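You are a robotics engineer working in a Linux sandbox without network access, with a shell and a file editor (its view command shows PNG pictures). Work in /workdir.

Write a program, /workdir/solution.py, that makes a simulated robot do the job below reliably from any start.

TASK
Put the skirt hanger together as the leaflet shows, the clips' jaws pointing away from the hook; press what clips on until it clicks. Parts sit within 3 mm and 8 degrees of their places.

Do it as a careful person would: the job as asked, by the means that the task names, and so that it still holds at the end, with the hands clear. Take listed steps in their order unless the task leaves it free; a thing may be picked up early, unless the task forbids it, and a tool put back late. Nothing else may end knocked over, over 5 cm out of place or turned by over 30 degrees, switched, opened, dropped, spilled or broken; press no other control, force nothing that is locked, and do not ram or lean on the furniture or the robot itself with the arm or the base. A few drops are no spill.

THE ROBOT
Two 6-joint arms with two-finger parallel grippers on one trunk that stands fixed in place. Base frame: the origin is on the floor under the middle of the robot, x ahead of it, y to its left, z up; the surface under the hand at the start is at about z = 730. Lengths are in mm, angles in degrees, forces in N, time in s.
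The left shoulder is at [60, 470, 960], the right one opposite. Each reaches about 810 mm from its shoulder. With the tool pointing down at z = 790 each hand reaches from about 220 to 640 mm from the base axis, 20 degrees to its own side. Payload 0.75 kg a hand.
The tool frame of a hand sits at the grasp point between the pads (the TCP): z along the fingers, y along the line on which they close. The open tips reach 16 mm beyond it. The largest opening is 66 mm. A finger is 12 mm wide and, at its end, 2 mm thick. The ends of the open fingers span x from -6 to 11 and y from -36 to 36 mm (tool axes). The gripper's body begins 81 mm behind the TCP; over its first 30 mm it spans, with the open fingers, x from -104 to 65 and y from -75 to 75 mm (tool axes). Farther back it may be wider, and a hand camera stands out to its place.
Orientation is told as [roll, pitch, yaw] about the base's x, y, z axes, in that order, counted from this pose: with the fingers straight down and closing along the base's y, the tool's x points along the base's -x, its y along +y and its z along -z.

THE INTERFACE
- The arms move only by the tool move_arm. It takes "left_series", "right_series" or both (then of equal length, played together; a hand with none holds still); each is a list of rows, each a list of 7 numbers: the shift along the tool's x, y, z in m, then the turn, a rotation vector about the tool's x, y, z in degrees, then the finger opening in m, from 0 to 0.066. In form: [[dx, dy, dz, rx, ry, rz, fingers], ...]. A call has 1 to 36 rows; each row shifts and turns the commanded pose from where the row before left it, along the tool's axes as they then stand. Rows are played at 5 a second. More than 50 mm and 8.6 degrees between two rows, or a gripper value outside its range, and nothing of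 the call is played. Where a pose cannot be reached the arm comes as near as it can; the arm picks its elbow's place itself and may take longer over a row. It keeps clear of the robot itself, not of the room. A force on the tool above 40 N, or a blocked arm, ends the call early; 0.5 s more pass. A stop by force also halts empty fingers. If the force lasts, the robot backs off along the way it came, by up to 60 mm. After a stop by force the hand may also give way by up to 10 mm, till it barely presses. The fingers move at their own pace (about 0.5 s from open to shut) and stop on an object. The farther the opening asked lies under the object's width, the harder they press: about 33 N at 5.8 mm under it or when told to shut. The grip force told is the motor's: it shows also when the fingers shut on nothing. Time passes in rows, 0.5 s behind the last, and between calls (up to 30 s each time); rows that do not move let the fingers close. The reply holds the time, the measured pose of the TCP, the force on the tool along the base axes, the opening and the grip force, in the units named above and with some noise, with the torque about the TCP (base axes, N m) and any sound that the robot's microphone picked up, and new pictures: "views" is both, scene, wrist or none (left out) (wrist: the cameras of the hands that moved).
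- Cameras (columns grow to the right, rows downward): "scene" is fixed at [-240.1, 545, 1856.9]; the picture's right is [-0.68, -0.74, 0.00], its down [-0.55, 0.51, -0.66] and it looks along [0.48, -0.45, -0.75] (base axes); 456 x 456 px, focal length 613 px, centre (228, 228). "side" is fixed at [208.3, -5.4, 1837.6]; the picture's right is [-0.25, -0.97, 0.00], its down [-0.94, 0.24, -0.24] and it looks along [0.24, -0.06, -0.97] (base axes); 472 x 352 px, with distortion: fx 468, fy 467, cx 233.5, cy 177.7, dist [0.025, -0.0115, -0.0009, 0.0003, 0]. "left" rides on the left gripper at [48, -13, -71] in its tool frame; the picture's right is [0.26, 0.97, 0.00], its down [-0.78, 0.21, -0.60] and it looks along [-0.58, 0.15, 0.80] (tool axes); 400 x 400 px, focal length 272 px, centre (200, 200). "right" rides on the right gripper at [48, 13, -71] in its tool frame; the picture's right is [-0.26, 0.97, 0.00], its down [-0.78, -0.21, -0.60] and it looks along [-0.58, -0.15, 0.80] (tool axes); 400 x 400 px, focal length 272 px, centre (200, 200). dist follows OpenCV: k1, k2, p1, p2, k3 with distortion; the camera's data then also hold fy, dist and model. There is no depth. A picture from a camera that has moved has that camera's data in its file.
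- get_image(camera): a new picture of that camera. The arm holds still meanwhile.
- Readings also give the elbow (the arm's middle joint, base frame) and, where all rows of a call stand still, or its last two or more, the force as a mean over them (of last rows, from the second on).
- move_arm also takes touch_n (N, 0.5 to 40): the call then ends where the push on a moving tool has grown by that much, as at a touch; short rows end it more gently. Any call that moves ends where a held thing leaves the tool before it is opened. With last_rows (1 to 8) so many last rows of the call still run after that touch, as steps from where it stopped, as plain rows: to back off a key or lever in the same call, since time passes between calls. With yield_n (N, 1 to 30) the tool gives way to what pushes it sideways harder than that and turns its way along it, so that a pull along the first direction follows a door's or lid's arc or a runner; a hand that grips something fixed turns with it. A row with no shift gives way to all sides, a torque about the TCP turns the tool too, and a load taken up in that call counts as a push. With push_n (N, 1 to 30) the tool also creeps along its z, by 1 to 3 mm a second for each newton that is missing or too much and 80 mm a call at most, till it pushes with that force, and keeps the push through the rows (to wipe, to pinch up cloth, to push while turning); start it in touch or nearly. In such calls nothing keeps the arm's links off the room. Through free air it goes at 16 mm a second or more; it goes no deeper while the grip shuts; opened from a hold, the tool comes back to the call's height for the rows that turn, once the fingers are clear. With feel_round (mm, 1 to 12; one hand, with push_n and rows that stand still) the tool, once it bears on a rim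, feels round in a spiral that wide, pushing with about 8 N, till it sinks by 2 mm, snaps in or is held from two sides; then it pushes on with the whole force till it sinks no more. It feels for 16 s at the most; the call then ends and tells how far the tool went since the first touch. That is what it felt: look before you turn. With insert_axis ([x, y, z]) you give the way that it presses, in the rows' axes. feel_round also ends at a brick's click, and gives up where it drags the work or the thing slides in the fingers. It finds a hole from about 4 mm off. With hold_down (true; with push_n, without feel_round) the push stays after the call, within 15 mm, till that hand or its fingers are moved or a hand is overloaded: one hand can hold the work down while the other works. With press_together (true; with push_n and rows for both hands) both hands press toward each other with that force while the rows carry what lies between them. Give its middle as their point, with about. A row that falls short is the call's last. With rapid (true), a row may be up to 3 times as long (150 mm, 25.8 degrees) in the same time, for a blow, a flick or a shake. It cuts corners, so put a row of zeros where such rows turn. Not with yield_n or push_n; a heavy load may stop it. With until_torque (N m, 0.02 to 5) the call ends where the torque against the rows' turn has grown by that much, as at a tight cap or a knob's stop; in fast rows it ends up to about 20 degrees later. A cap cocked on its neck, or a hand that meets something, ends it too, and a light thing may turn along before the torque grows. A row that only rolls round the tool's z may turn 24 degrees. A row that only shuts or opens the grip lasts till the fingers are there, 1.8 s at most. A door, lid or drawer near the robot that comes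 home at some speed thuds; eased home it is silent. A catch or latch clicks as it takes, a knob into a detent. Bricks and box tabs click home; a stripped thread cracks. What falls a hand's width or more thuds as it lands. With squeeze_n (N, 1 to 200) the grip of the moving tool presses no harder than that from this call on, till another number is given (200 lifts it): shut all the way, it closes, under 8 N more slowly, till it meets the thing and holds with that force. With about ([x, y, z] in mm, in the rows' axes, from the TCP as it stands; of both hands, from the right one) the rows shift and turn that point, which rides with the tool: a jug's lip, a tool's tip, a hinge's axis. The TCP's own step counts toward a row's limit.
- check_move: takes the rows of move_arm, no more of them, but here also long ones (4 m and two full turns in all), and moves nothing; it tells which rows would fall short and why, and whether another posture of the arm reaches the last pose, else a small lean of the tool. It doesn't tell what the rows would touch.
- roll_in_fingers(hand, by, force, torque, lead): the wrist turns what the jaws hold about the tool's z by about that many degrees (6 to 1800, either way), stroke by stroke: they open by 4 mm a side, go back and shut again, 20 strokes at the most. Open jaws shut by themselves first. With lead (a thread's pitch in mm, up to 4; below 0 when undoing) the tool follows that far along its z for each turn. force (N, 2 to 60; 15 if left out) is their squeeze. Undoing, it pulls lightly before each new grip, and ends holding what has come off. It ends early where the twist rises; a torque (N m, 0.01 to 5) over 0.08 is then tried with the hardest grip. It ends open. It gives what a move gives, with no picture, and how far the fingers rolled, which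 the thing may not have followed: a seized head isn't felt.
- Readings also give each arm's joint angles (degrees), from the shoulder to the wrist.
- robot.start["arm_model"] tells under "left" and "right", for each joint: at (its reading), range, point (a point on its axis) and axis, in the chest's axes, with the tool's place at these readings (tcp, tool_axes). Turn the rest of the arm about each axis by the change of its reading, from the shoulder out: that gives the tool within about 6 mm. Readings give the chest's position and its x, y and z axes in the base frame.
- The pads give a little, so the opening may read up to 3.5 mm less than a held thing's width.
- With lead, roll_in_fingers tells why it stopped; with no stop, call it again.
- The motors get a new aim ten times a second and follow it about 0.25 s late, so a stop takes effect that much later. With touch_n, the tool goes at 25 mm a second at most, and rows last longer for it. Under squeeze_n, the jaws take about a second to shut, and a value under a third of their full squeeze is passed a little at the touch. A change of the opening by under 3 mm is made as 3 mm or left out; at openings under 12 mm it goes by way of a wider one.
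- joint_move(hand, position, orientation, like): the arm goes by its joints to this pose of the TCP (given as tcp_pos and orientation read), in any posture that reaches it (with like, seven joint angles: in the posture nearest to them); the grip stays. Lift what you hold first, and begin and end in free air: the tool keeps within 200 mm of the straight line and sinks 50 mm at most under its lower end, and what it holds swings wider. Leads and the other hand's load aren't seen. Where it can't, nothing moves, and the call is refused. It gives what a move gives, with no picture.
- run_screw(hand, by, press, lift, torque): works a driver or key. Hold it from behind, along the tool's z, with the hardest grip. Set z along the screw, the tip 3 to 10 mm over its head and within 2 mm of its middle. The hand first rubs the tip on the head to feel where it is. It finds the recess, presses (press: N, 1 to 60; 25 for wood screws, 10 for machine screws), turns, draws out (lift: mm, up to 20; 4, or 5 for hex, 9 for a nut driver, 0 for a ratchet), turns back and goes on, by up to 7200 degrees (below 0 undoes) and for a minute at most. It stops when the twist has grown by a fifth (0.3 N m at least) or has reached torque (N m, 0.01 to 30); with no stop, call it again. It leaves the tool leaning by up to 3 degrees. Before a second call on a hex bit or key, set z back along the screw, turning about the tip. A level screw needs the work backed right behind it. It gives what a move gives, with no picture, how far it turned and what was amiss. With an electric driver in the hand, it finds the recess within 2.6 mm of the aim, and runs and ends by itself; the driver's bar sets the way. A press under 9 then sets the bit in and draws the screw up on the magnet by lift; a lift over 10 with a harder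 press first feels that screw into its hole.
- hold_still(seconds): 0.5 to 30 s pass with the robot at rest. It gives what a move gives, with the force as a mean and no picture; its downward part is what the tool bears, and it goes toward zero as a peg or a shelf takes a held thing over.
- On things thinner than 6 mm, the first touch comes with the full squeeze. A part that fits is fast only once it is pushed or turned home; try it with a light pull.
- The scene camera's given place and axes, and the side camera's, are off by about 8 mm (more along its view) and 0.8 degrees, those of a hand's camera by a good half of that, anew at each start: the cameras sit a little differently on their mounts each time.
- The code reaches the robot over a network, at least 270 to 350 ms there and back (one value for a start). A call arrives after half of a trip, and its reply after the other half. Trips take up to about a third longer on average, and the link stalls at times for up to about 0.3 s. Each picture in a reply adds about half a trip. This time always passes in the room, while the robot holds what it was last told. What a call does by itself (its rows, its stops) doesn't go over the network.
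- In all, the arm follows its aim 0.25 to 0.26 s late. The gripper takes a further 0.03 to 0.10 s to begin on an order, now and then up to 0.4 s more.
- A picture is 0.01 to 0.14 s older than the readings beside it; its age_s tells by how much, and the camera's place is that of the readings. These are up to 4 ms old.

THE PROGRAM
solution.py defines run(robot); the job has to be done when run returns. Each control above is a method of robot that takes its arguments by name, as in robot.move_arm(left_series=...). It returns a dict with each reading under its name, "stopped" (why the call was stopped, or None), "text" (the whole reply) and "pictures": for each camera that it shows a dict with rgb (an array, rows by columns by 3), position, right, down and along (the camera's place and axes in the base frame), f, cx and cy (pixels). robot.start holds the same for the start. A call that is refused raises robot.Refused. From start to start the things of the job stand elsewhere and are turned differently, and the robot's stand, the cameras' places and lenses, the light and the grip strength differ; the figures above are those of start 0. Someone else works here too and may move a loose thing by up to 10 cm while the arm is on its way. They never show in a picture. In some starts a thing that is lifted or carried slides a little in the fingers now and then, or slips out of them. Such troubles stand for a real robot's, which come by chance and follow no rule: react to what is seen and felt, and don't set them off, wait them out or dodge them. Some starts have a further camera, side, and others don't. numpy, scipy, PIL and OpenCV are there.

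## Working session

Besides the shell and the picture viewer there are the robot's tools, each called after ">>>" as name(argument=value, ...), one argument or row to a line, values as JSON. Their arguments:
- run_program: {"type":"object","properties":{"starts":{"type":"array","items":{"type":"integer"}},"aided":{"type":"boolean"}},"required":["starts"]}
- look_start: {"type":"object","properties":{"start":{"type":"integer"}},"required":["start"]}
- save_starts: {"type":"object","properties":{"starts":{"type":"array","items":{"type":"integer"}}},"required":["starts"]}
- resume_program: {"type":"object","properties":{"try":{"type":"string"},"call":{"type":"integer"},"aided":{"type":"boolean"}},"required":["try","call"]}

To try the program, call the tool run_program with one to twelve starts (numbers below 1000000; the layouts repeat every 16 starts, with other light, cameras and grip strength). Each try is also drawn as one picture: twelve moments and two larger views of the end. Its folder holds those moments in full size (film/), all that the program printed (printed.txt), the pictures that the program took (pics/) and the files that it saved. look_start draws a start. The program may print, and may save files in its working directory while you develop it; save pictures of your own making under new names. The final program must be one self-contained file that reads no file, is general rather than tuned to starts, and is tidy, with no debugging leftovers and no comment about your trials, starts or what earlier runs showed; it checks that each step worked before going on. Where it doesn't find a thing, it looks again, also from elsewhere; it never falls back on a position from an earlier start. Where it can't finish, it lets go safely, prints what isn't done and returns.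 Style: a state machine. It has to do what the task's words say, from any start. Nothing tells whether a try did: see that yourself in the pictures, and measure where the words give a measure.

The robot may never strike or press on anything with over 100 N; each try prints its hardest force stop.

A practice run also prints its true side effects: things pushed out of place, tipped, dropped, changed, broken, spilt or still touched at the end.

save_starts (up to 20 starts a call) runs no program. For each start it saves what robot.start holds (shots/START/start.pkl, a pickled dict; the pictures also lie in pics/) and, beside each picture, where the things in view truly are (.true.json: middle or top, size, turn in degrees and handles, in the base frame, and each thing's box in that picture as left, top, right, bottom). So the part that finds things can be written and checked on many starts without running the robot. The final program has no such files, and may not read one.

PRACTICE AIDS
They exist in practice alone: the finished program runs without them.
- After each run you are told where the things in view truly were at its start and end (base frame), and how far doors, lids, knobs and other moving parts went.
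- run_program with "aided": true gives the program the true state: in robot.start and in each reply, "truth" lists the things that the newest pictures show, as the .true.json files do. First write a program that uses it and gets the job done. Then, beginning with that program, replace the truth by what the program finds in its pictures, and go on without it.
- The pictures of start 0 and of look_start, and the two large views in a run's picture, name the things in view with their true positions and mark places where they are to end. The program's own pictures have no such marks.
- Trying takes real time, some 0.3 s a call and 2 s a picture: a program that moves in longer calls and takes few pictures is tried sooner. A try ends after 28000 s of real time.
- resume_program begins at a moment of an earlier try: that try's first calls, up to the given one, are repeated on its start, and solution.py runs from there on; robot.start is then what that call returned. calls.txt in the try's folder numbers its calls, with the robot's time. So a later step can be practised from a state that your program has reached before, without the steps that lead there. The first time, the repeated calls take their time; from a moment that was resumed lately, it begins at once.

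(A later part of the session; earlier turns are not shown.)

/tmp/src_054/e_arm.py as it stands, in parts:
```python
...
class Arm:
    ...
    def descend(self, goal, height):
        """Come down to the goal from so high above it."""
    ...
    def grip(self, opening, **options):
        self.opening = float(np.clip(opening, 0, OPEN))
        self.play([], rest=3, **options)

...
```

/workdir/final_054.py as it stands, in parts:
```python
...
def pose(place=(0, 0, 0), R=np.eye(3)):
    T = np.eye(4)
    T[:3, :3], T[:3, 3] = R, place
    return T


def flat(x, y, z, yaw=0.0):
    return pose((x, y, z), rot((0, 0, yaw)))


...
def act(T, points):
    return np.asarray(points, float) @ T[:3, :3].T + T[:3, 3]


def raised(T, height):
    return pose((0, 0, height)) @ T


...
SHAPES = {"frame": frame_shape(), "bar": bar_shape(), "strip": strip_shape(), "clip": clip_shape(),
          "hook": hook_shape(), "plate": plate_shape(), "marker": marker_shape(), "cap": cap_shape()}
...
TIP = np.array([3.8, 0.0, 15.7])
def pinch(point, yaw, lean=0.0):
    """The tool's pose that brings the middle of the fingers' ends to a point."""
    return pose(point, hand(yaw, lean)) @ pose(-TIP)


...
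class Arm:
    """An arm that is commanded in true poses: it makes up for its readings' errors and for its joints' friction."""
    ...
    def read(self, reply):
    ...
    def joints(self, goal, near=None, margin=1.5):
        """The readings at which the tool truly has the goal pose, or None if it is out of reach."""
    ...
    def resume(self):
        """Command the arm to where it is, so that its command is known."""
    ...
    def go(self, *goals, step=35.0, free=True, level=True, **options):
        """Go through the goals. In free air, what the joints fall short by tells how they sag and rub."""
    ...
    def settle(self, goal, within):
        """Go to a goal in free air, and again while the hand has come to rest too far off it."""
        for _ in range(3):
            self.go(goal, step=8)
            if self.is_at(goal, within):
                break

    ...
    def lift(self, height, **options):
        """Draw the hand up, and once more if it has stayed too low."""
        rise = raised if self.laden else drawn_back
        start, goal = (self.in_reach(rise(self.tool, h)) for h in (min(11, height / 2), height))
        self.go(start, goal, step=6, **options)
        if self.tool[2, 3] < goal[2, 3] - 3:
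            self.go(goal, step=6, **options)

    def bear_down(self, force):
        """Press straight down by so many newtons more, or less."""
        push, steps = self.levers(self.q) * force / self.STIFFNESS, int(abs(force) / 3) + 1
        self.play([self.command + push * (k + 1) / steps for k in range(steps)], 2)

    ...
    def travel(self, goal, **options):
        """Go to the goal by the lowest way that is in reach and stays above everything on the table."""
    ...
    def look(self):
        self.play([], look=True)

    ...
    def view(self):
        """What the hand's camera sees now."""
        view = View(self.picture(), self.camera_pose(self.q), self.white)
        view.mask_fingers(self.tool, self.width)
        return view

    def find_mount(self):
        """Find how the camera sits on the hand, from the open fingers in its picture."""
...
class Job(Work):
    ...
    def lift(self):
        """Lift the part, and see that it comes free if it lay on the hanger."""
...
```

```bash
cd /workdir && ls runs/065_start370/pics | grep png | tail -40 | tr '\n' ' '; echo; sed -n 430,522p runs/065_start370/calls.txt | tr '\n' ';'; echo; cat src/e_arm.py
```

```text
417_right.png 428_right.png 429_right.png 435_right.png 437_right.png 449_right.png 450_right.png 451_right.png 452_right.png 454_right.png 455_right.png 459_right.png 461_right.png 474_right.png 475_right.png 482_right.png 484_right.png 500_right.png 501_right.png 505_right.png 508_right.png 519_right.png 520_right.png 524_right.png 526_right.png 538_right.png 539_right.png 553_right.png 554_right.png 570_right.png 576_right.png 577_right.png 578_right.png 580_right.png 581_right.png 582_right.png 583_right.png 587_right.png 590_right.png 600_right.png 
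430 1008.8 s move_arm;431 1011.1 s move_arm;432 1015.8 s move_arm;433 1017.6 s move_arm;434 1019.3 s move_arm;435 1020.6 s move_arm;436 1021.8 s move_arm;437 1023.0 s move_arm;438 1024.3 s move_arm;439 1026.9 s move_arm;440 1028.5 s move_arm;441 1030.3 s move_arm;442 1032.2 s move_arm;443 1034.0 s move_arm;444 1035.9 s move_arm;445 1037.3 s move_arm;446 1039.0 s move_arm;447 1040.8 s move_arm;448 1042.1 s move_arm;449 1047.0 s move_arm;450 1048.7 s move_arm;451 1050.1 s move_arm;452 1051.8 s move_arm;453 1053.4 s move_arm;454 1055.6 s move_arm;455 1062.3 s move_arm;456 1064.1 s move_arm;457 1065.7 s move_arm;458 1066.9 s move_arm;459 1069.4 s move_arm;460 1071.0 s move_arm;461 1072.8 s move_arm;462 1074.7 s move_arm;463 1076.0 s move_arm;464 1077.7 s move_arm;465 1079.5 s move_arm;466 1080.8 s move_arm;467 1088.2 s move_arm;468 1089.7 s move_arm;469 1091.1 s move_arm;470 1092.8 s move_arm;471 1094.5 s move_arm;472 1096.7 s move_arm;473 1102.2 s move_arm;474 1103.7 s move_arm;475 1105.2 s move_arm;476 1106.4 s move_arm;477 1108.9 s move_arm;478 1111.0 s move_arm;479 1112.8 s move_arm;480 1114.7 s move_arm;481 1116.5 s move_arm;482 1118.4 s move_arm;483 1119.8 s move_arm;484 1121.8 s move_arm;485 1123.3 s move_arm;486 1125.0 s move_arm;487 1126.6 s move_arm;488 1127.9 s move_arm;489 1129.2 s move_arm;490 1130.4 s move_arm;491 1133.3 s move_arm;492 1135.0 s move_arm;493 1136.8 s move_arm;494 1138.6 s move_arm;495 1140.5 s move_arm;496 1142.3 s move_arm;497 1144.2 s move_arm;498 1145.8 s move_arm;499 1147.9 s move_arm;500 1149.4 s move_arm;501 1151.0 s move_arm;502 1152.6 s move_arm;503 1153.9 s move_arm;504 1155.1 s move_arm;505 1157.8 s move_arm;506 1159.4 s move_arm;507 1161.3 s move_arm;508 1163.1 s move_arm;509 1165.0 s move_arm;510 1166.8 s move_arm;511 1168.7 s move_arm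;512 1170.3 s move_arm;513 1171.7 s move_arm;514 1173.5 s move_arm;515 1174.8 s move_arm;516 1176.6 s move_arm;517 1178.0 s move_arm;518 1179.8 s move_arm;519 1181.0 s move_arm;520 1182.9 s move_arm;521 1184.2 s move_arm;522 1190.0 s move_arm;
# ---------------------------------------------------------------------------- arms

JOINTS = [0, 1, 3, 4, 5, 6]
OPEN = 66.0
CLEAR = TABLE + 75  # the empty hand travels at this height
LOW = TABLE + 38  # what it carries stays above this height
TRUNK_FRONT = 184.0
HAND_HULL = np.array([(65, 0, -90), (12, 77, -90), (12, -77, -90), (-14, 77, -90), (-14, -77, -90), (-104, 20, -105),
                      (-104, -20, -105), (0, 45, 0), (0, -45, 0)])
TIP = np.array([3.8, 0.0, 15.7])


def pinch(point, yaw, lean=0.0):
    """The tool's pose that brings the middle of the fingers' ends to a point."""
    return pose(point, hand(yaw, lean)) @ pose(-TIP)


def drawn_back(tool, height):
    """The tool's pose so much higher, reached between the planes of its pads."""
    way = UP - tool[:3, 1] * tool[2, 1]
    return pose(way * height / way[2]) @ tool


def euler(angles):
    return rot((0, 0, angles[2])) @ rot((0, angles[1], 0)) @ rot((angles[0], 0, 0)) @ HAND_DOWN


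def euler_of(R):
    R = R @ HAND_DOWN
    return np.degrees([np.arctan2(R[2, 1], R[2, 2]), -np.arcsin(R[2, 0]), np.arctan2(R[1, 0], R[0, 0])])


class Chain:
    """An arm's kinematics as its motors read it."""

    def __init__(self, model, chest):
        self.at, self.limits = np.array(model["at"])[JOINTS], np.array(model["range"])[JOINTS]
        self.points = act(chest, np.array(model["point"])[JOINTS])
        self.axes = unit(np.array(model["axis"])[JOINTS]) @ chest[:3, :3].T
        u, _, v = np.linalg.svd(np.array(model["tool_axes"]).T)
        self.tool = chest @ pose(model["tcp"], u @ v)

    def forward(self, q, jacobian=False):
        """The tool's pose, and how it shifts (mm) and turns (degrees) per degree of each joint."""
        R, t, points, axes = np.eye(3), np.zeros(3), [], []
        for point, axis, angle in zip(self.points, self.axes, q - self.at):
            points.append(R @ point + t)
            axes.append(R @ axis)
            turn = rot(axes[-1] * angle)
            R, t = turn @ R, turn @ (t - points[-1]) + points[-1]
        T = pose(t, R) @ self.tool
        if not jacobian:
            return T
        return T, np.vstack([np.radians(np.cross(axes, T[:3, 3] - points)).T, np.transpose(axes)])

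    def inverse(self, goal, q):
        """Joint angles near q that give the goal, or None."""
        scale = np.array([1, 1, 1, 3.5, 3.5, 3.5])
        for _ in range(25):
            T, J = self.forward(q, True)
            miss = np.r_[goal[:3, 3] - T[:3, 3], rotvec(goal[:3, :3] @ T[:3, :3].T)] * scale
            if np.linalg.norm(miss) < 0.02:
                return q
            J = J * scale[:, None]
            step = np.linalg.solve(J.T @ J + 0.003 * np.eye(6), J.T @ miss)
            q = q + step * min(1, 25 / np.abs(step).max())
        return None

    def solve(self, goal):
        """Joint angles for the goal with the elbow up and the wrist unflipped, or None."""
        wrist = act(goal, (0, 0, -200)) - self.points[1]
        distance, across = np.linalg.norm(wrist), np.linalg.norm(wrist[:2])
        if not 230 < distance < 592:
            return None
        bend = np.degrees(np.arccos(distance / 606))
        slope = np.degrees(np.arctan2(wrist[2], across))
        bearing = np.degrees(np.arctan2(wrist[1], wrist[0]))
        q = np.array([bearing * self.axes[0, 2], 78.7 - slope - bend, 11.3 + 2 * bend, 0, 90 + slope - bend, 0])
        rest = rotvec(self.forward(q)[:3, :3].T @ goal[:3, :3])[2]
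        q[5] = rest * np.sign(self.axes[5] @ self.tool[:3, 2])
        q = self.inverse(goal, q)
        if q is not None:
            q[5] = wrap(q[5])
        return q

    def margin(self, q):
        """Degrees to the nearest joint limit, to a straight elbow or to a straight wrist."""
        return min((q - self.limits[:, 0]).min(), (self.limits[:, 1] - q).min(), q[2] - 33, q[4] - 8)


class Setback(Exception):
    """A move was stopped, or is out of reach."""


class Arm:
    """An arm that is commanded in true poses: it makes up for its readings' errors and for its joints' friction."""
    SLACK = np.array([0.27, 0.12, 0.22, 0.12, 0.1, 0.3])  # degrees of friction in an unloaded joint
    SAG = np.array([(0, 0, 0, 0, 0, 0), (0, 3.1, -0.9, 0, -1.6, 0), (0, 0, 1.8, 0, -1.3, 0), (0, 0, 0, 3, 0, 0),
                    (0, 0, 0, 0, 1.4, 0), (0, 0, 0, 0, 0, 0)])  # degrees per metre of the tool's levers
    GRAIN = np.array([0.04, 0.06, 0.08, 0.2, 0.2, 0.2])
    STIFFNESS = np.array([0.75, 4.0, 3.4, 0.18, 0.65, 0.18])  # N m per degree

    def __init__(self, robot, name):
        self.robot, self.name, start = robot, name, robot.start
        self.side = 1 if name == "left" else -1
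        self.chain = Chain(start["arm_model"][name], pose(start["chest position"], np.array(start["chest axes"]).T))
        self.error = np.zeros(12)
        self.drawn_mount = pose((48, -12.7 * self.side, -71.1),
                                rot((-31.18, -24.0, 72.42) if name == "left" else (-25.7, -33.39, 100.81)))
        self.mount, self.mount_fits = self.drawn_mount, []
        self.white = table_white(start["pictures"][name]["rgb"])
        self.opening, self.hang, self.heard = OPEN, None, ""
        self.berth, self.wall, self.leaflet = 380.0 * self.side, -np.inf, (np.inf, 0.0)
        self.more_sag, self.more_slack = np.zeros(6), np.zeros(6)
        self.read(start)
        self.command, self.commanded = self.q, self.measured

    def read(self, reply):
        self.reply = reply
        self.measured = pose(reply[self.name + "_tcp_pos"], euler(reply[self.name + "_orientation"]))
        q = np.array(reply[self.name + "_joint angles"])[JOINTS]
        exact = self.chain.inverse(self.measured, q)
        self.q = q if exact is None else exact
        self.width = reply[self.name + "_grip_width"]
        self.force = np.array(reply[self.name + "_ft_force"])
        self.heard += str(reply.get("heard", ""))

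    def true_pose(self, q, error=None):
        error = self.error if error is None else error
        return pose(error[6:9]) @ self.chain.forward(q + error[:6])

    def camera_pose(self, q, error=None):
        error = self.error if error is None else error
        return self.true_pose(q, error) @ pose(R=rot(error[9:])) @ self.mount

    @property
    def tool(self):
        return self.true_pose(self.q)

    @property
    def laden(self):
        return self.hang is not None

    def collides(self, tool, margin):
        """Tells whether the hand would meet the table, the wall on the right or the leaning leaflet."""
        x, y, z = act(tool, HAND_HULL).T
        return (z[:-2].min() < TABLE + 21 + margin or y.min() < self.wall + margin
                or ((x - 0.47 * (z - TABLE) > self.leaflet[0] - margin) & (y > self.leaflet[1])).any())

    def joints(self, goal, near=None, margin=1.5):
        """The readings at which the tool truly has the goal pose, or None if it is out of reach."""
        if self.collides(goal, 2 * margin):
            return None
        goal = pose(-self.error[6:9]) @ goal
        q = self.chain.solve(goal) if near is None else self.chain.inverse(goal, near + self.error[:6])
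        if q is None or self.chain.margin(q - self.error[:6]) < margin:
            return None
        q = q - self.error[:6]
        x, _, z = act(self.chain.forward(q), HAND_HULL).T
        return None if ((z < 930) & (x < TRUNK_FRONT + 2 * margin)).any() else q

    def line(self, begin, goal, step=35.0, level=False):
        """Joint angles along a straight line, one set a row, or None. If level, what is held does not tilt."""
        end = self.joints(goal)
        if end is None:
            return None
        origin = self.true_pose(begin)
        turn = np.abs(end - begin)[[0, 3, 4, 5]].sum()
        count = int(max(np.linalg.norm((goal - origin)[:3, 3]) / step, turn / 7.5)) + 1
        parts = np.arange(1, count + 1) / count
        axes = [self.true_pose(begin + f * (end - begin))[:3, :3] for f in parts]
        if level:
            swing = sum(yaw_of(b @ a.T) for a, b in zip([origin[:3, :3]] + axes, axes))
            swing += wrap(yaw_of(goal @ inv(origin)) - swing)
            rest = rotvec(origin[:3, :3].T @ rot(-UP * swing) @ goal[:3, :3])
            axes = [rot(UP * swing * f) @ origin[:3, :3] @ rot(rest * f) for f in parts]
        line = [begin]
        for f, R in zip(parts, axes):
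            near = line[-1] if level else begin + f * (end - begin)
            q = self.joints(pose(origin[:3, 3] + f * (goal - origin)[:3, 3], R), near, 0)
            strays = q is None or np.abs(q - near).max() > 20
            if strays and level:
                return None
            line.append(near if strays else q)
        return line[1:]

    def levers(self, q):
        """Each joint's lever, in metres, for a weight at the tool."""
        return -np.degrees(self.chain.forward(q, True)[1][2]) / 1000

    def aim(self, q, sense):
        """The command that brings the joints to q in a sense. Sag and friction both grow with the load."""
        sag = self.SAG @ self.levers(q)
        return q - sag - self.more_sag + sense * (self.SLACK + 0.5 * np.abs(sag) + self.more_slack)

    def aims(self, path):
        """The commands that make the joints follow a path despite their friction, and each joint's last sense."""
        aims, q, aim, sense = [], self.q, self.command, np.zeros(6)
        for goal in path:
            moves = np.abs(goal - q) > self.GRAIN
            sense = np.where(moves, np.sign(goal - q), sense)
            aim = np.where(sense == 0, aim, self.aim(goal, sense))
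            q = np.where(moves, goal, q)
            aims.append(aim)
        return aims, sense

    def play(self, aims, rest=1, look=False, **options):
        """Send joint commands as rows, and then rest rows that stand still."""
        commands = [self.command]
        for aim in aims:
            q = commands[-1]
            step = untwist(inv(self.chain.forward(q)) @ self.chain.forward(aim))
            parts = int(max(np.linalg.norm(step[:3]) / 45, np.linalg.norm(step[3:]) / 8)) + 1
            commands += [q + (aim - q) * (k + 1) / parts for k in range(parts)]
        commands = commands[1:] + commands[-1:] * rest
        while commands:
            batch, commands = commands[:36], commands[36:]
            self.send(batch, **options, **({"views": "wrist"} if look and not commands else {}))

    def send(self, commands, **options):
        """One call. The robot rounds each row, so the next one makes up for that."""
        rows, T = [], self.commanded
        for q in commands:
            step = untwist(inv(T) @ self.chain.forward(q))
            shift, turn = step[:3].round(1), step[3:].round(2)
            rows.append([*(shift / 1000).tolist(), *turn.tolist(), self.opening / 1000])
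            T = T @ pose(shift, rot(turn))
        self.read(self.robot.move_arm(**{self.name + "_series": rows}, **options))
        self.command, self.commanded = commands[-1], T
        if self.reply["stopped"] or any("out of reach" in key for key in self.reply):
            self.resume()
            raise Setback

    def resume(self):
        """Command the arm to where it is, so that its command is known."""
        aim = self.aim(self.q, 0)
        T = self.chain.forward(aim)
        position, angles = T[:3, 3].round(1), euler_of(T[:3, :3]).round(1)
        self.read(self.robot.joint_move(hand=self.name, position=position.tolist(), orientation=angles.tolist(),
                                        like=np.insert(aim, 2, 0).tolist()))
        self.command, self.commanded = aim, pose(position, euler(angles))

    def path(self, goals, step=35.0, level=True):
        """The joint angles that lead from here through the goals, or None."""
        path = [self.q]
        for goal in goals:
            line = self.line(path[-1], goal, step, level and self.laden)
            if line is None:
                return None
            path += line
        return path[1:]

    def go(self, *goals, step=35.0, free=True, level=True, **options):
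        """Go through the goals. In free air, what the joints fall short by tells how they sag and rub."""
        path = self.path(goals, step, level)
        if path is None:
            raise Setback
        aims, sense = self.aims(path)
        self.play(aims, **options)
        if free:
            miss = np.clip(self.q - path[-1], -1, 1) * np.abs(sense)
            self.more_sag = 0.9 * self.more_sag + 0.5 * miss
            self.more_slack = 0.7 * self.more_slack - 0.2 * sense * miss

    def is_at(self, goal, within):
        return np.linalg.norm((self.tool - goal)[:3, 3] * (1, 1, 0.8)) < within

    def settle(self, goal, within):
        """Go to a goal in free air, and again while the hand has come to rest too far off it."""
        for _ in range(3):
            self.go(goal, step=8)
            if self.is_at(goal, within):
                break

    def descend(self, goal, height):
        """Come down to the goal from so high above it."""
        for _ in range(3):
            self.settle(drawn_back(goal, height), 1.5)
            self.go(goal, step=6, free=False)
            if self.is_at(goal, 2):
                break
        if self.tool[2, 3] > goal[2, 3] + 3:
            raise Setback

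    def in_reach(self, goal):
        """The goal, shifted toward the middle of the arm's reach as far as it has to be."""
        inward = unit((np.array([450, 350 * self.side, 0]) - goal[:3, 3]) * (1, 0.3, 0))
        goals = (pose(inward * shift) @ goal for shift in (0, 3, 7, 12, 20, 35, 60))
        return next((T for T in goals if self.joints(T) is not None), goal)

    def lift(self, height, **options):
        """Draw the hand up, and once more if it has stayed too low."""
        rise = raised if self.laden else drawn_back
        start, goal = (self.in_reach(rise(self.tool, h)) for h in (min(11, height / 2), height))
        self.go(start, goal, step=6, **options)
        if self.tool[2, 3] < goal[2, 3] - 3:
            self.go(goal, step=6, **options)

    def bear_down(self, force):
        """Press straight down by so many newtons more, or less."""
        push, steps = self.levers(self.q) * force / self.STIFFNESS, int(abs(force) / 3) + 1
        self.play([self.command + push * (k + 1) / steps for k in range(steps)], 2)

    def grip(self, opening, **options):
        self.opening = float(np.clip(opening, 0, OPEN))
        self.play([], rest=3, **options)

    def grips(self, width):
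        return width - 3.5 < self.width < width + 1.2

    def travel(self, goal, **options):
        """Go to the goal by the lowest way that is in reach and stays above everything on the table."""
        if goal is None:
            raise Setback
        here, lowest = self.tool, LOW + self.hang if self.laden else CLEAR
        for level in lowest + np.arange(0, 121, 40):
            stops = [self.in_reach(raised(T, level - T[2, 3])) for T in (here, goal) if T[2, 3] < level - 2]
            way = [*(stops if apart(here, goal) > 15 else []), goal]
            if self.path(way):
                break
        self.go(*way, **options)

    def park(self):
        """Make way for the other arm."""
        goal = pose((300, 380 * self.side, 930), hand(-20 * self.side))
        if self.laden:
            goal = pose((380, self.berth, LOW + self.hang + 3), self.tool[:3, :3])
        if apart(self.tool, goal) > 25:
            self.travel(goal)

    def over(self, point, yaw, height, lean=0.0):
        """A pose in reach that points the fingers at a place from some way off, as upright as may be."""
        across = unit(np.cross(point - self.chain.points[1], UP))
        for tilt in (0, 10, 20, 30, -10, 40):
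            R = rot(across * tilt) @ hand(yaw, lean)
            T = pose(point - R[:, 2] * height, R)
            if self.joints(T) is not None and self.joints(raised(T, max(0, CLEAR - T[2, 3]))) is not None:
                return T
        return None

    def bearing(self, point):
        """The yaw at which the hand is not twisted when it is over a point."""
        return np.degrees(np.arctan2(*(point - self.chain.points[1])[1::-1]))

    def look(self):
        self.play([], look=True)

    def picture(self):
        if self.name not in self.reply.get("pictures", {}):
            self.look()
        return self.reply["pictures"][self.name]

    def view(self):
        """What the hand's camera sees now."""
        view = View(self.picture(), self.camera_pose(self.q), self.white)
        view.mask_fingers(self.tool, self.width)
        return view

    def find_mount(self):
        """Find how the camera sits on the hand, from the open fingers in its picture."""
        view, fingers = View(self.picture(), np.eye(4), self.white), finger_shape(self.width)

        def fit_from(shift):
            return view.fit(fingers, pose(shift) @ inv(self.drawn_mount), (3.2, 3.2, 6, 0.35, 0.35, 0.35), np.eye(4))

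        fit = max((fit_from(UP * z) for z in (0, -12, 12)), key=lambda f: f.share)
        for _ in range(2):
            fit = max(fit_from((fit.pose @ self.drawn_mount)[:3, 3]), fit, key=lambda f: f.share)
        if fit.share > 0.75:
            self.mount_fits.append(untwist(fit.pose @ self.drawn_mount))
            self.mount = self.drawn_mount @ inv(twist(np.median(self.mount_fits, axis=0)))
```

```bash
cd /workdir && cat > solution.py <<'EOF'
def run(robot):
    print({k: v for k, v in robot.start.items() if k not in ("pictures", "arm_model", "truth", "text")})
    rows = [[0, 0, 0, 0, 0, 0, 0.066]]
    r = robot.move_arm(left_series=rows, right_series=rows, views="both")
    t = r["truth"]
    for x in (t["things"] if isinstance(t, dict) else t):
        print(x)
EOF
```

```text
(no output)
```

>>> resume_program(
  try="065_start370",
  call=545,
  aided=true,
)

```text
start 370: the program ran to its end; ended at 1260 s after 1 calls; force stops 0; side effects: none; picture: runs/066_start370/film.png
truly, at the start (base frame, mm): hanger frame middle [418.0, -64.0, 741.0], turned -132.0 degrees; clip bar middle [450.0, 180.0, 748.0], turned 0.0 degrees; clip bar middle [450.0, 223.0, 748.0], turned 0.0 degrees; clip bar middle [450.0, 266.0, 748.0], turned 0.0 degrees; side strip middle [450.0, 310.0, 747.0], turned -90.0 degrees; side strip middle [450.0, 356.0, 747.0], turned -90.0 degrees; skirt clip middle [335.0, -321.0, 745.0], turned -86.0 degrees; skirt clip middle [335.0, -394.0, 745.0], turned -95.0 degrees; skirt clip middle [335.0, -470.0, 745.0], turned -88.0 degrees; skirt clip middle [413.0, -321.0, 745.0], turned -86.0 degrees; skirt clip middle [408.0, -394.0, 745.0], turned -27.0 degrees; skirt clip middle [413.0, -470.0, 745.0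], turned -88.0 degrees; hanger hook middle [534.0, -340.0, 746.0], turned -90.0 degrees; head plate middle [472.0, -455.0, 739.0], turned -90.0 degrees; size marker middle [523.0, -455.0, 743.0], turned -90.0 degrees; corner cap middle [563.0, -462.0, 742.0], turned -109.0 degrees
truly, at the end (base frame, mm): hanger frame middle [371.0, -91.0, 741.0], turned -89.0 degrees; clip bar middle [407.0, -90.0, 743.0], turned -89.0 degrees; clip bar middle [347.0, -92.0, 743.0], turned -89.0 degrees; clip bar middle [287.0, -93.0, 743.0], turned -89.0 degrees; side strip middle [350.0, -226.0, 749.0], turned -89.0 degrees; side strip middle [344.0, 44.0, 749.0], turned -89.0 degrees; skirt clip middle [399.0, -165.0, 743.0], turned -89.0 degrees; skirt clip middle [335.0, -17.0, 743.0], turned -89.0 degrees; skirt clip middle [275.0, -18.0, 743.0], turned -88.0 degrees; skirt clip middle [395.0, -15.0, 743.0], turned -89.0 degrees; skirt clip middle [279.0, -168.0, 743.0], turned -89.0 degrees; skirt clip middle [339.0, -167.0, 743.0], turned -89.0 degrees; hanger hook middle [501.0, -88.0, 742.0], turned -89.0 degrees; head plate middle [457.0, -89.0, 751.0], turned -88.0 degrees; size marker middle [485.0, -89.0, 744.0], turned 91.0 degrees; corner cap middle [454.0, 46.0, 746.0], turned -86.0 degrees
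t_joint angles': [23.3, -13.6, 0.0, 130.1, -0.6, 61.5, 3.3], 'right_elbow': [48.9, -474.9, 1265.9], "right joints allow a turn about the tool's z of": [170.0, -170.0], 'chest position': [0.0, -0.1, 960.0], 'chest axes': [[1.0, 0.0, 0.0], [0.0, 1.0, 0.0], [0.0, 0.0, 1.0]]}
{'name': 'hanger frame', 'centre': [371.0, -91.0, 741.0], 'size': [292.0, 197.0, 22.0], 'yaw': -89.0, 'tilt': 0, 'foot_top_z': [730.0, 751.0]}
{'name': 'clip bar', 'centre': [407.0, -90.0, 743.0], 'size': [288.0, 12.0, 10.0], 'yaw': -89.0, 'tilt': 0, 'foot_top_z': [738.0, 748.0]}
{'name': 'clip bar', 'centre': [347.0, -92.0, 743.0], 'size': [288.0, 12.0, 10.0], 'yaw': -89.0, 'tilt': 0, 'foot_top_z': [738.0, 748.0]}
{'name': 'clip bar', 'centre': [287.0, -93.0, 743.0], 'size': [288.0, 12.0, 10.0], 'yaw': -89.0, 'tilt': 0, 'foot_top_z': [738.0, 748.0]}
{'name': 'side strip', 'centre': [350.0, -226.0, 749.0], 'size': [18.0, 148.0, 9.0], 'yaw': -89.0, 'tilt': 0, 'foot_top_z': [744.0, 753.0]}
{'name': 'side strip', 'centre': [344.0, 44.0, 749.0], 'size': [18.0, 148.0, 9.0], 'yaw': -89.0, 'tilt': 0, 'foot_top_z': [744.0, 753.0]}
{'name': 'skirt clip', 'centre': [399.0, -165.0, 743.0], 'size': [24.0, 48.0, 20.0], 'yaw': -89.0, 'tilt': 0, 'foot_top_z': [733.0, 753.0]}
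{'name': 'skirt clip', 'centre': [335.0, -17.0, 743.0], 'size': [24.0, 48.0, 20.0], 'yaw': -89.0, 'tilt': 0, 'foot_top_z': [733.0, 753.0]}
{'name': 'skirt clip', 'centre': [275.0, -18.0, 743.0], 'size': [24.0, 48.0, 20.0], 'yaw': -88.0, 'tilt': 0, 'foot_top_z': [733.0, 753.0]}
{'name': 'skirt clip', 'centre': [395.0, -15.0, 743.0], 'size': [24.0, 48.0, 20.0], 'yaw': -89.0, 'tilt': 0, 'foot_top_z': [733.0, 753.0]}
{'name': 'skirt clip', 'centre': [279.0, -168.0, 743.0], 'size': [24.0, 48.0, 20.0], 'yaw': -89.0, 'tilt': 0, 'foot_top_z': [733.0, 753.0]}
{'name': 'skirt clip', 'centre': [339.0, -167.0, 743.0], 'size': [24.0, 48.0, 20.0], 'yaw': -89.0, 'tilt': 0, 'foot_top_z': [733.0, 753.0]}
{'name': 'hanger hook', 'centre': [501.0, -88.0, 742.0], 'size': [56.0, 111.0, 8.0], 'yaw': -89.0, 'tilt': 0, 'foot_top_z': [738.0, 746.0]}
{'name': 'head plate', 'centre': [457.0, -89.0, 751.0], 'size': [72.0, 24.0, 9.0], 'yaw': -88.0, 'tilt': 0, 'foot_top_z': [747.0, 756.0]}
{'name': 'size marker', 'centre': [485.0, -89.0, 744.0], 'size': [26.0, 22.0, 17.0], 'yaw': 91.0, 'tilt': 0, 'foot_top_z': [735.0, 752.0]}
{'name': 'corner cap', 'centre': [454.0, 46.0, 746.0], 'size': [22.0, 22.0, 14.0], 'yaw': -86.0, 'tilt': 0, 'foot_top_z': [739.0, 753.0]}
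```

```bash
cd /workdir && cp final_054.py solution.py && ls runs | tail -3
```

```text
065_start380
065_start381
066_start370
```

```bash
cd /workdir && python3 - <<'EOF'
s=open('final_054.py').read()
s+='''

def run(robot):
    arm = Arm(robot, "right")
    arm.resume()
    arm.find_mount()
    cap = flat(454, 46, 738, 0)
    tool = None
    for lean in (0, 10, -10, 20, -20):
        for yaw in (0, 45, 90, -45):
            T = cap @ pinch((0, 0, 14), yaw, lean)
            if tool is None and arm.joints(T, margin=4) is not None and arm.joints(raised(T, 60), margin=4) is not None:
                tool, grasp = T, (yaw, lean)
    print(grasp)
    arm.travel(raised(tool, 25), look=True)
    fit = arm.view().fit(SHAPES["cap"], cap, (8, 8, 4, 0.7, 0.7, 4), cap)
    print("fit", fit.share, fit.pose[:3, 3].round(1))
    tool = flat(*fit.pose[:3, 3], 0) @ pinch((0, 0, 14), *grasp)
    arm.opening = 0
    arm.go(raised(tool, 20))
    arm.settle(raised(tool, 8), 1.2)
    arm.go(raised(tool, -3), step=2, free=False, look=True)
    for k in range(5):
        arm.bear_down(6)
        print(k, act(arm.tool, TIP).round(1), arm.force, repr(arm.heard))
    arm.look()
    arm.lift(40, look=True)
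    t = arm.reply["truth"]
    for x in (t["things"] if isinstance(t, dict) else t):
        if "cap" in x["name"] or "frame" in x["name"]:
            print(x)
'''
open('solution.py','w').write(s)
EOF
```

```text
(no output)
```

>>> resume_program(
  try="065_start370",
  call=545,
  aided=true,
)

```text
start 370: the program crashed; ended at 1258 s after 0 calls; force stops 0; side effects: none; picture: runs/067_start370/film.png
truly, at the start (base frame, mm): hanger frame middle [418.0, -64.0, 741.0], turned -132.0 degrees; clip bar middle [450.0, 180.0, 748.0], turned 0.0 degrees; clip bar middle [450.0, 223.0, 748.0], turned 0.0 degrees; clip bar middle [450.0, 266.0, 748.0], turned 0.0 degrees; side strip middle [450.0, 310.0, 747.0], turned -90.0 degrees; side strip middle [450.0, 356.0, 747.0], turned -90.0 degrees; skirt clip middle [335.0, -321.0, 745.0], turned -86.0 degrees; skirt clip middle [335.0, -394.0, 745.0], turned -95.0 degrees; skirt clip middle [335.0, -470.0, 745.0], turned -88.0 degrees; skirt clip middle [413.0, -321.0, 745.0], turned -86.0 degrees; skirt clip middle [408.0, -394.0, 745.0], turned -27.0 degrees; skirt clip middle [413.0, -470.0, 745.0], turned -88.0 degrees; hanger hook middle [534.0, -340.0, 746.0], turned -90.0 degrees; head plate middle [472.0, -455.0, 739.0], turned -90.0 degrees; size marker middle [523.0, -455.0, 743.0], turned -90.0 degrees; corner cap middle [563.0, -462.0, 742.0], turned -109.0 degrees
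truly, at the end (base frame, mm): hanger frame middle [371.0, -91.0, 741.0], turned -89.0 degrees; clip bar middle [407.0, -90.0, 743.0], turned -89.0 degrees; clip bar middle [347.0, -92.0, 743.0], turned -89.0 degrees; clip bar middle [287.0, -93.0, 743.0], turned -89.0 degrees; side strip middle [350.0, -226.0, 749.0], turned -89.0 degrees; side strip middle [344.0, 44.0, 749.0], turned -89.0 degrees; skirt clip middle [399.0, -165.0, 743.0], turned -89.0 degrees; skirt clip middle [335.0, -17.0, 743.0], turned -89.0 degrees; skirt clip middle [275.0, -18.0, 743.0], turned -88.0 degrees; skirt clip middle [395.0, -15.0, 743.0], turned -89.0 degrees; skirt clip middle [279.0, -168.0, 743.0], turned -89.0 degrees; skirt clip middle [339.0, -167.0, 743.0], turned -89.0 degrees; hanger hook middle [501.0, -88.0, 742.0], turned -89.0 degrees; head plate middle [457.0, -89.0, 751.0], turned -88.0 degrees; size marker middle [485.0, -89.0, 744.0], turned 91.0 degrees; corner cap middle [454.0, 46.0, 746.0], turned -86.0 degrees
Traceback (most recent call last):
  File "solution.py", line 2133, in run
    arm = Arm(robot, "right")
  File "solution.py", line 718, in __init__
    self.white = table_white(start["pictures"][name]["rgb"])
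                             ~~~~~~~~~~~~~~~~~^^^^^^
KeyError: 'right'
```

```bash
cd /workdir && cp final_054.py solution.py && ls runs | tail -3; cat runs/067_start370/printed.txt; ls runs/067_start370/pics
```

```text
065_start381
066_start370
067_start370
Traceback (most recent call last):
  File "solution.py", line 2133, in run
    arm = Arm(robot, "right")
  File "solution.py", line 718, in __init__
    self.white = table_white(start["pictures"][name]["rgb"])
                             ~~~~~~~~~~~~~~~~~^^^^^^
KeyError: 'right'ls: cannot access 'runs/067_start370/pics': No such file or directory
```

```bash
cd /workdir && python3 - <<'EOF'
s=open('runs/067_start370/solution.py').read()
s=s.replace('''    arm = Arm(robot, "right")
    arm.resume()
    arm.find_mount()
    cap =''','''    robot.start.setdefault("pictures", {})["right"] = robot.get_image(camera="right")["pictures"]["right"]
    arm = Arm(robot, "right")
    arm.resume()
    arm.find_mount()
    cap =''')
open('solution.py','w').write(s)
EOF
tail -35 solution.py | head -8
```

```text
def run(robot):
    Job(robot).run()


def run(robot):
    robot.start.setdefault("pictures", {})["right"] = robot.get_image(camera="right")["pictures"]["right"]
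    arm = Arm(robot, "right")
```

>>> resume_program(
  try="065_start370",
  call=545,
  aided=true,
)

```text
start 370: the program ran to its end; ended at 1286 s after 15 calls; force stops 0; side effects: none; picture: runs/068_start370/film.png
truly, at the start (base frame, mm): hanger frame middle [418.0, -64.0, 741.0], turned -132.0 degrees; clip bar middle [450.0, 180.0, 748.0], turned 0.0 degrees; clip bar middle [450.0, 223.0, 748.0], turned 0.0 degrees; clip bar middle [450.0, 266.0, 748.0], turned 0.0 degrees; side strip middle [450.0, 310.0, 747.0], turned -90.0 degrees; side strip middle [450.0, 356.0, 747.0], turned -90.0 degrees; skirt clip middle [335.0, -321.0, 745.0], turned -86.0 degrees; skirt clip middle [335.0, -394.0, 745.0], turned -95.0 degrees; skirt clip middle [335.0, -470.0, 745.0], turned -88.0 degrees; skirt clip middle [413.0, -321.0, 745.0], turned -86.0 degrees; skirt clip middle [408.0, -394.0, 745.0], turned -27.0 degrees; skirt clip middle [413.0, -470.0, 745.0], turned -88.0 degrees; hanger hook middle [534.0, -340.0, 746.0], turned -90.0 degrees; head plate middle [472.0, -455.0, 739.0], turned -90.0 degrees; size marker middle [523.0, -455.0, 743.0], turned -90.0 degrees; corner cap middle [563.0, -462.0, 742.0], turned -109.0 degrees
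truly, at the end (base frame, mm): hanger frame middle [363.0, -100.0, 741.0], turned -88.0 degrees; clip bar middle [399.0, -99.0, 743.0], turned -88.0 degrees; clip bar middle [338.0, -101.0, 743.0], turned -88.0 degrees; clip bar middle [279.0, -103.0, 743.0], turned -88.0 degrees; side strip middle [343.0, -235.0, 749.0], turned -88.0 degrees; side strip middle [334.0, 34.0, 749.0], turned -88.0 degrees; skirt clip middle [391.0, -174.0, 743.0], turned -89.0 degrees; skirt clip middle [326.0, -26.0, 743.0], turned -88.0 degrees; skirt clip middle [266.0, -28.0, 743.0], turned -88.0 degrees; skirt clip middle [386.0, -24.0, 743.0], turned -88.0 degrees; skirt clip middle [271.0, -178.0, 743.0], turned -89.0 degrees; skirt clip middle [331.0, -176.0, 743.0], turned -89.0 degrees; hanger hook middle [493.0, -95.0, 742.0], turned -88.0 degrees; head plate middle [449.0, -97.0, 751.0], turned -88.0 degrees; size marker middle [477.0, -96.0, 744.0], turned 92.0 degrees; corner cap middle [444.0, 39.0, 746.0], turned -85.0 degrees
(45, 20)
fit 1.0000000000000002 [452.1  54.7 738.1]
0 [453.2  57.1 756. ] [-3.4 -4.7 12.7] ''
1 [453.   57.1 755.8] [ 3.3  0.8 17.9] ''
2 [452.1  56.  755.6] [ 3.4  2.5 24.7] ''
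3 [451.9  55.9 755.4] [ 7.2  6.8 31.6] ''
4 [450.5  54.7 755. ] [-0.8 -3.4 37.6] ''
{'name': 'hanger frame', 'centre': [363.0, -100.0, 741.0], 'size': [292.0, 197.0, 22.0], 'yaw': -88.0, 'tilt': 0, 'foot_top_z': [730.0, 751.0]}
{'name': 'corner cap', 'centre': [444.0, 39.0, 746.0], 'size': [22.0, 22.0, 14.0], 'yaw': -85.0, 'tilt': 0, 'foot_top_z': [739.0, 753.0]}
```

```bash
cd /workdir && cp final_054.py solution.py && ls runs | tail -3; cat runs/068_start370/printed.txt; ls runs/068_start370/pics
```

```text
066_start370
067_start370
068_start370
(45, 20)
fit 1.0000000000000002 [452.1  54.7 738.1]
0 [453.2  57.1 756. ] [-3.4 -4.7 12.7] ''
1 [453.   57.1 755.8] [ 3.3  0.8 17.9] ''
2 [452.1  56.  755.6] [ 3.4  2.5 24.7] ''
3 [451.9  55.9 755.4] [ 7.2  6.8 31.6] ''
4 [450.5  54.7 755. ] [-0.8 -3.4 37.6] ''
{'name': 'hanger frame', 'centre': [363.0, -100.0, 741.0], 'size': [292.0, 197.0, 22.0], 'yaw': -88.0, 'tilt': 0, 'foot_top_z': [730.0, 751.0]}
{'name': 'corner cap', 'centre': [444.0, 39.0, 746.0], 'size': [22.0, 22.0, 14.0], 'yaw': -85.0, 'tilt': 0, 'foot_top_z': [739.0, 753.0]}
604_right.json
604_right.png
606_right.json
606_right.png
607_right.json
607_right.png
611_right.json
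611_right.png
617_right.json
617_right.png
618_right.json
618_right.png
```

```bash
cd /workdir && python3 - <<'EOF'
from PIL import Image
import glob
fs=sorted(glob.glob('runs/068_start370/pics/*.png'))
W=Image.new('RGB',(1500,1000))
for i,f in enumerate(fs): W.paste(Image.open(f).resize((500,500)),((i%3)*500,(i//3)*500))
W.save('v/m.png')
EOF
grep -n "cap" src/c_parts.py; cat tools/snaps.py; python3 - <<'EOF'
import glob,json
f=glob.glob('/workdir/runs/068_start370/pics/*.true.json')
print(f)
EOF
```

```text
85:def cap_shape():
117:          "hook": hook_shape(), "plate": plate_shape(), "marker": marker_shape(), "cap": cap_shape()}
118:MARKS = {"bar": ribs_shape(), "cap": bore_shape()}  # what tells a part's top from its underside
import glob,sys,collections
C=collections.defaultdict(collections.Counter)
for pre in sys.argv[1:]:
  for f in sorted(glob.glob(f'/workdir/runs/{pre}_*/out.txt')):
    s=[]
    for l in open(f):
        if "'heard'" in l: s.append(l.split("'heard': '")[1].split("'")[0].replace(', ','+'))
        elif ' MARK ' in l: C[l.split()[2]][' / '.join(s)]+=1; s=[]
for k,v in C.items(): print(k,dict(v))
[]
```

View /workdir/v/m.png

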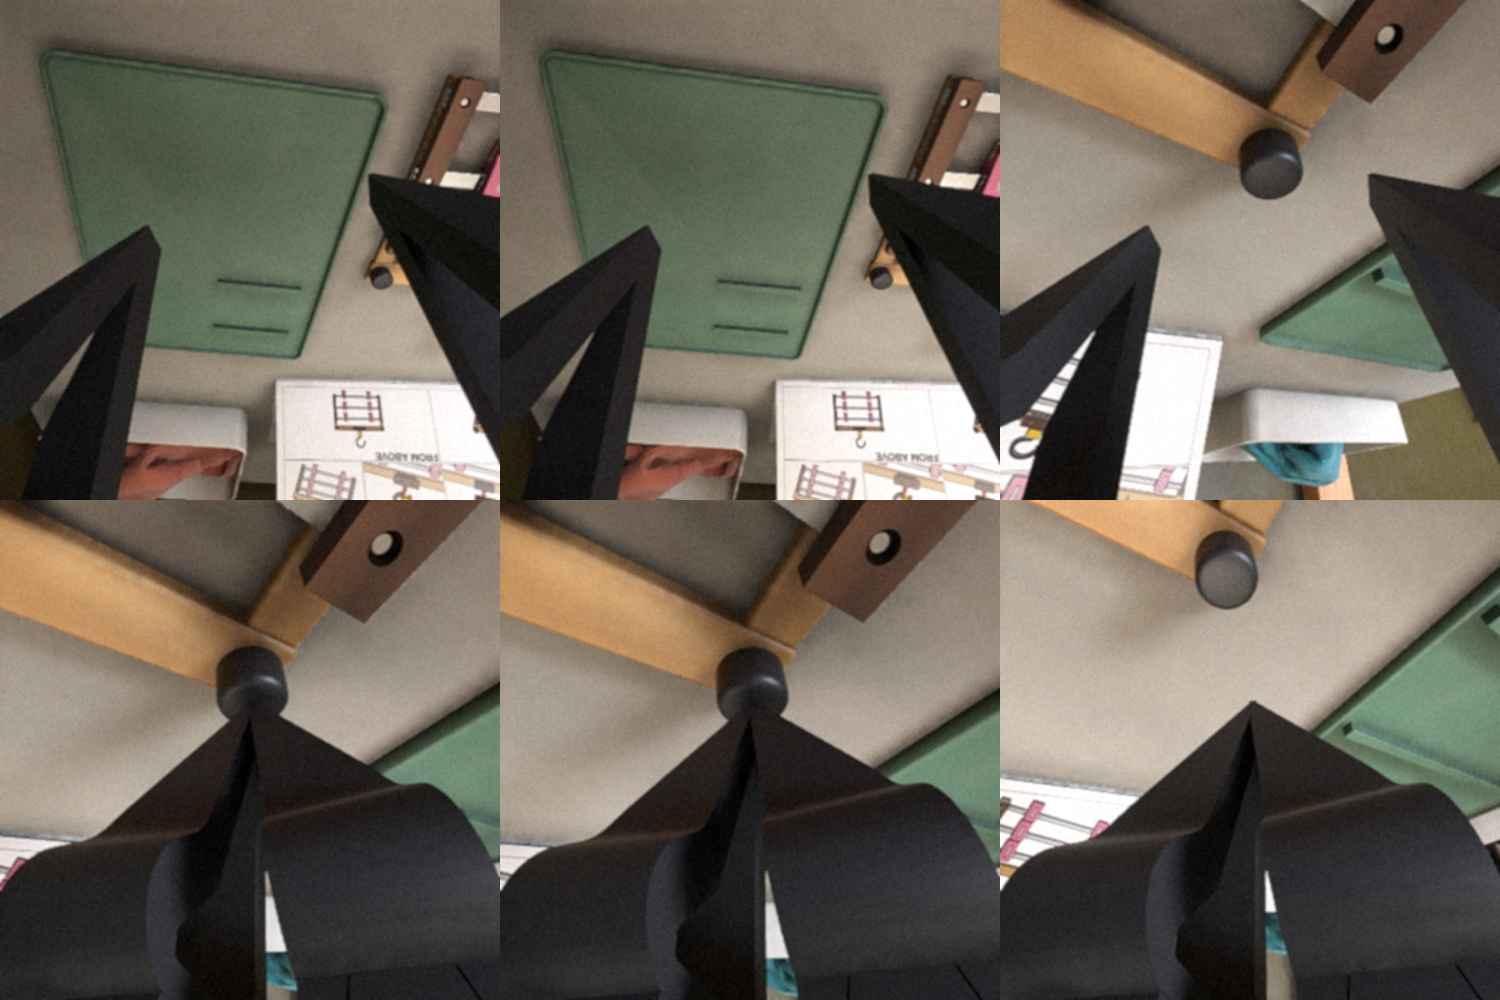

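```bash
cd /workdir && python3 - <<'EOF'
s=open('runs/068_start370/solution.py').read()
i=s.index('    tool = flat(*fit.pose[:3, 3], 0) @ pinch((0, 0, 14), *grasp)')
s=s[:i]+'''    tool = flat(*fit.pose[:3, 3], 0) @ pinch((0, 0, 5), *grasp)
    arm.opening = 45
    arm.go(raised(tool, 25))
    arm.descend(tool, 15)
    arm.grip(0, look=True)
    print(arm.width, repr(arm.heard))
    for h in (8, 16, 30):
        arm.go(raised(tool, h), step=3, free=False, look=True)
        print(h, arm.width, arm.force, repr(arm.heard))
        t = arm.reply["truth"]
        for x in (t["things"] if isinstance(t, dict) else t):
            if "cap" in x["name"] or "frame" in x["name"]:
                print(x)
    arm.go(tool, step=3, free=False)
    arm.grip(45)
    arm.lift(40, look=True)
    print(repr(arm.heard))
'''
open('solution.py','w').write(s)
EOF
```

```text
(no output)
```

>>> resume_program(
  try="065_start370",
  call=545,
  aided=true,
)

```text
start 370: the program ran to its end; ended at 1298 s after 23 calls; force stops 0; side effects: none; picture: runs/069_start370/film.png
truly, at the start (base frame, mm): hanger frame middle [418.0, -64.0, 741.0], turned -132.0 degrees; clip bar middle [450.0, 180.0, 748.0], turned 0.0 degrees; clip bar middle [450.0, 223.0, 748.0], turned 0.0 degrees; clip bar middle [450.0, 266.0, 748.0], turned 0.0 degrees; side strip middle [450.0, 310.0, 747.0], turned -90.0 degrees; side strip middle [450.0, 356.0, 747.0], turned -90.0 degrees; skirt clip middle [335.0, -321.0, 745.0], turned -86.0 degrees; skirt clip middle [335.0, -394.0, 745.0], turned -95.0 degrees; skirt clip middle [335.0, -470.0, 745.0], turned -88.0 degrees; skirt clip middle [413.0, -321.0, 745.0], turned -86.0 degrees; skirt clip middle [408.0, -394.0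, 745.0], turned -27.0 degrees; skirt clip middle [413.0, -470.0, 745.0], turned -88.0 degrees; hanger hook middle [534.0, -340.0, 746.0], turned -90.0 degrees; head plate middle [472.0, -455.0, 739.0], turned -90.0 degrees; size marker middle [523.0, -455.0, 743.0], turned -90.0 degrees; corner cap middle [563.0, -462.0, 742.0], turned -109.0 degrees
truly, at the end (base frame, mm): hanger frame middle [371.0, -93.0, 741.0], turned -88.0 degrees; clip bar middle [407.0, -92.0, 743.0], turned -88.0 degrees; clip bar middle [346.0, -94.0, 743.0], turned -88.0 degrees; clip bar middle [287.0, -96.0, 743.0], turned -88.0 degrees; side strip middle [352.0, -229.0, 749.0], turned -88.0 degrees; side strip middle [342.0, 41.0, 749.0], turned -88.0 degrees; skirt clip middle [400.0, -167.0, 743.0], turned -88.0 degrees; skirt clip middle [334.0, -19.0, 743.0], turned -88.0 degrees; skirt clip middle [274.0, -22.0, 743.0], turned -87.0 degrees; skirt clip middle [394.0, -17.0, 743.0], turned -88.0 degrees; skirt clip middle [280.0, -171.0, 743.0], turned -88.0 degrees; skirt clip middle [340.0, -169.0, 743.0], turned -88.0 degrees; hanger hook middle [501.0, -88.0, 742.0], turned -88.0 degrees; head plate middle [457.0, -90.0, 751.0], turned -87.0 degrees; size marker middle [485.0, -89.0, 744.0], turned 92.0 degrees; corner cap middle [452.0, 46.0, 746.0], turned -85.0 degrees
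(45, 20)
fit 0.9999999999999999 [452.1  54.7 738.1]
20.7 ''
8 20.7 [10.6 14.3 -6.6] ''
{'name': 'hanger frame', 'centre': [369.0, -94.0, 742.0], 'size': [292.0, 197.0, 22.0], 'yaw': -89.0, 'tilt': 0, 'foot_top_z': [730.0, 753.0]}
{'name': 'corner cap', 'centre': [451.0, 43.0, 748.0], 'size': [22.0, 22.0, 14.0], 'yaw': -86.0, 'tilt': 0, 'foot_top_z': [741.0, 755.0]}
16 21.0 [ 6.8 10.1 -6.1] ''
{'name': 'hanger frame', 'centre': [368.0, -97.0, 746.0], 'size': [292.0, 197.0, 22.0], 'yaw': -89.0, 'tilt': 2, 'foot_top_z': [730.0, 762.0]}
{'name': 'corner cap', 'centre': [451.0, 41.0, 756.0], 'size': [22.0, 22.0, 14.0], 'yaw': -86.0, 'tilt': 1, 'foot_top_z': [749.0, 763.0]}
30 21.0 [ 1.9  4.  -6.8] ''
{'name': 'hanger frame', 'centre': [370.0, -94.0, 754.0], 'size': [292.0, 197.0, 22.0], 'yaw': -88.0, 'tilt': 4, 'foot_top_z': [730.0, 779.0]}
{'name': 'corner cap', 'centre': [451.0, 43.0, 772.0], 'size': [22.0, 22.0, 14.0], 'yaw': -86.0, 'tilt': 4, 'foot_top_z': [764.0, 780.0]}
''
```

```bash
cd /workdir && cp final_054.py solution.py && cat runs/069_start370/printed.txt; python3 tools/snaps.py 063 064 | tail -4
```

```text
(45, 20)
fit 0.9999999999999999 [452.1  54.7 738.1]
20.7 ''
8 20.7 [10.6 14.3 -6.6] ''
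{'name': 'hanger frame', 'centre': [369.0, -94.0, 742.0], 'size': [292.0, 197.0, 22.0], 'yaw': -89.0, 'tilt': 0, 'foot_top_z': [730.0, 753.0]}
{'name': 'corner cap', 'centre': [451.0, 43.0, 748.0], 'size': [22.0, 22.0, 14.0], 'yaw': -86.0, 'tilt': 0, 'foot_top_z': [741.0, 755.0]}
16 21.0 [ 6.8 10.1 -6.1] ''
{'name': 'hanger frame', 'centre': [368.0, -97.0, 746.0], 'size': [292.0, 197.0, 22.0], 'yaw': -89.0, 'tilt': 2, 'foot_top_z': [730.0, 762.0]}
{'name': 'corner cap', 'centre': [451.0, 41.0, 756.0], 'size': [22.0, 22.0, 14.0], 'yaw': -86.0, 'tilt': 1, 'foot_top_z': [749.0, 763.0]}
30 21.0 [ 1.9  4.  -6.8] ''
{'name': 'hanger frame', 'centre': [370.0, -94.0, 754.0], 'size': [292.0, 197.0, 22.0], 'yaw': -88.0, 'tilt': 4, 'foot_top_z': [730.0, 779.0]}
{'name': 'corner cap', 'centre': [451.0, 43.0, 772.0], 'size': [22.0, 22.0, 14.0], 'yaw': -86.0, 'tilt': 4, 'foot_top_z': [764.0, 780.0]}
''
13 {'snap+snap': 24}
14 {'snap': 24}
15 {'snap': 24}
16 {'snap': 24}
```

```bash
cd /workdir && cmp solution.py final_054.py && for r in runs/065_*; do echo $r $(tail -1 $r/calls.txt) $(ls $r/pics | grep -c png) $(awk '{if($2-p>m){m=$2-p};p=$2}END{print m}' $r/calls.txt); done; cat runs/065_start375/printed.txt; cat tools/tail.py; awk '{d=$2-p; if(d>9) printf "%s:%.0f ", $1, d; p=$2}' runs/065_start375/calls.txt; echo;  awk '{d=$2-p; if(d>9) printf "%s:%.0f ", $1, d; p=$2}' runs/065_start374/calls.txt
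```

```text
runs/065_start370 545 1258.2 s move_arm 137 9
runs/065_start371 477 1128.1 s move_arm 127 9.4
runs/065_start372 528 1303.7 s move_arm 154 15.5
runs/065_start373 484 1164.6 s move_arm 134 19.1
runs/065_start374 453 1098.8 s move_arm 128 9
runs/065_start375 691 2126.9 s move_arm 290 27.6
runs/065_start376 448 1054.3 s move_arm 119 8.7
runs/065_start377 487 1177.6 s move_arm 133 8.8
runs/065_start378 489 1195.8 s move_arm 135 9.1
runs/065_start379 557 1396.1 s move_arm 169 15.8
runs/065_start380 516 1249.4 s move_arm 141 21.7
runs/065_start381 449 1119.2 s move_arm 123 8.8
The hanger is assembled.
"""tail.py RUN count [size cols skip]: the last hand pictures of a run"""
import sys,glob,cv2,numpy as np
r,n=sys.argv[1],int(sys.argv[2]); s=int(sys.argv[3]) if len(sys.argv)>3 else 260; c=int(sys.argv[4]) if len(sys.argv)>4 else 6; k=int(sys.argv[5]) if len(sys.argv)>5 else 1
P=sorted(glob.glob('/workdir/runs/%s/pics/*.png'%r),key=lambda p:int(p.split('/')[-1].split('_')[0]))
P=[p for p in P if 'left' in p or 'right' in p][::-1][::k][:n][::-1]
out=[]
for p in P:
    im=cv2.resize(cv2.imread(p),(s,s),interpolation=cv2.INTER_AREA); cv2.putText(im,p.split('/')[-1][:-4],(3,14),0,0.45,(0,255,255),1); out.append(im)
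while len(out)%c: out.append(np.zeros_like(out[0]))
cv2.imwrite('/workdir/v/m.png',np.vstack([np.hstack(out[i:i+c]) for i in range(0,len(out),c)]))
113:9 201:18 278:21 310:18 315:13 320:12 324:18 329:12 334:17 521:28 556:21 582:19 617:17 622:16 664:14 
```

```bash
cd /workdir && python3 - <<'EOF'
import glob,cv2,numpy as np
P=sorted(glob.glob('/workdir/runs/065_start375/pics/*.png'),key=lambda p:int(p.split('/')[-1].split('_')[0]))
P=[p for p in P if 'left' in p or 'right' in p]
for k,Q in enumerate((P[50:170],P[170:290])):
    out=[]
    for p in Q:
        im=cv2.resize(cv2.imread(p),(150,150),interpolation=cv2.INTER_AREA); cv2.putText(im,p.split('/')[-1][:-4],(3,12),0,0.4,(0,255,255),1); out.append(im)
    while len(out)%12: out.append(np.zeros_like(out[0]))
    cv2.imwrite('/workdir/v/m%d.png'%k,np.vstack([np.hstack(out[i:i+12]) for i in range(0,len(out),12)]))
EOF
```

```text
(no output)
```

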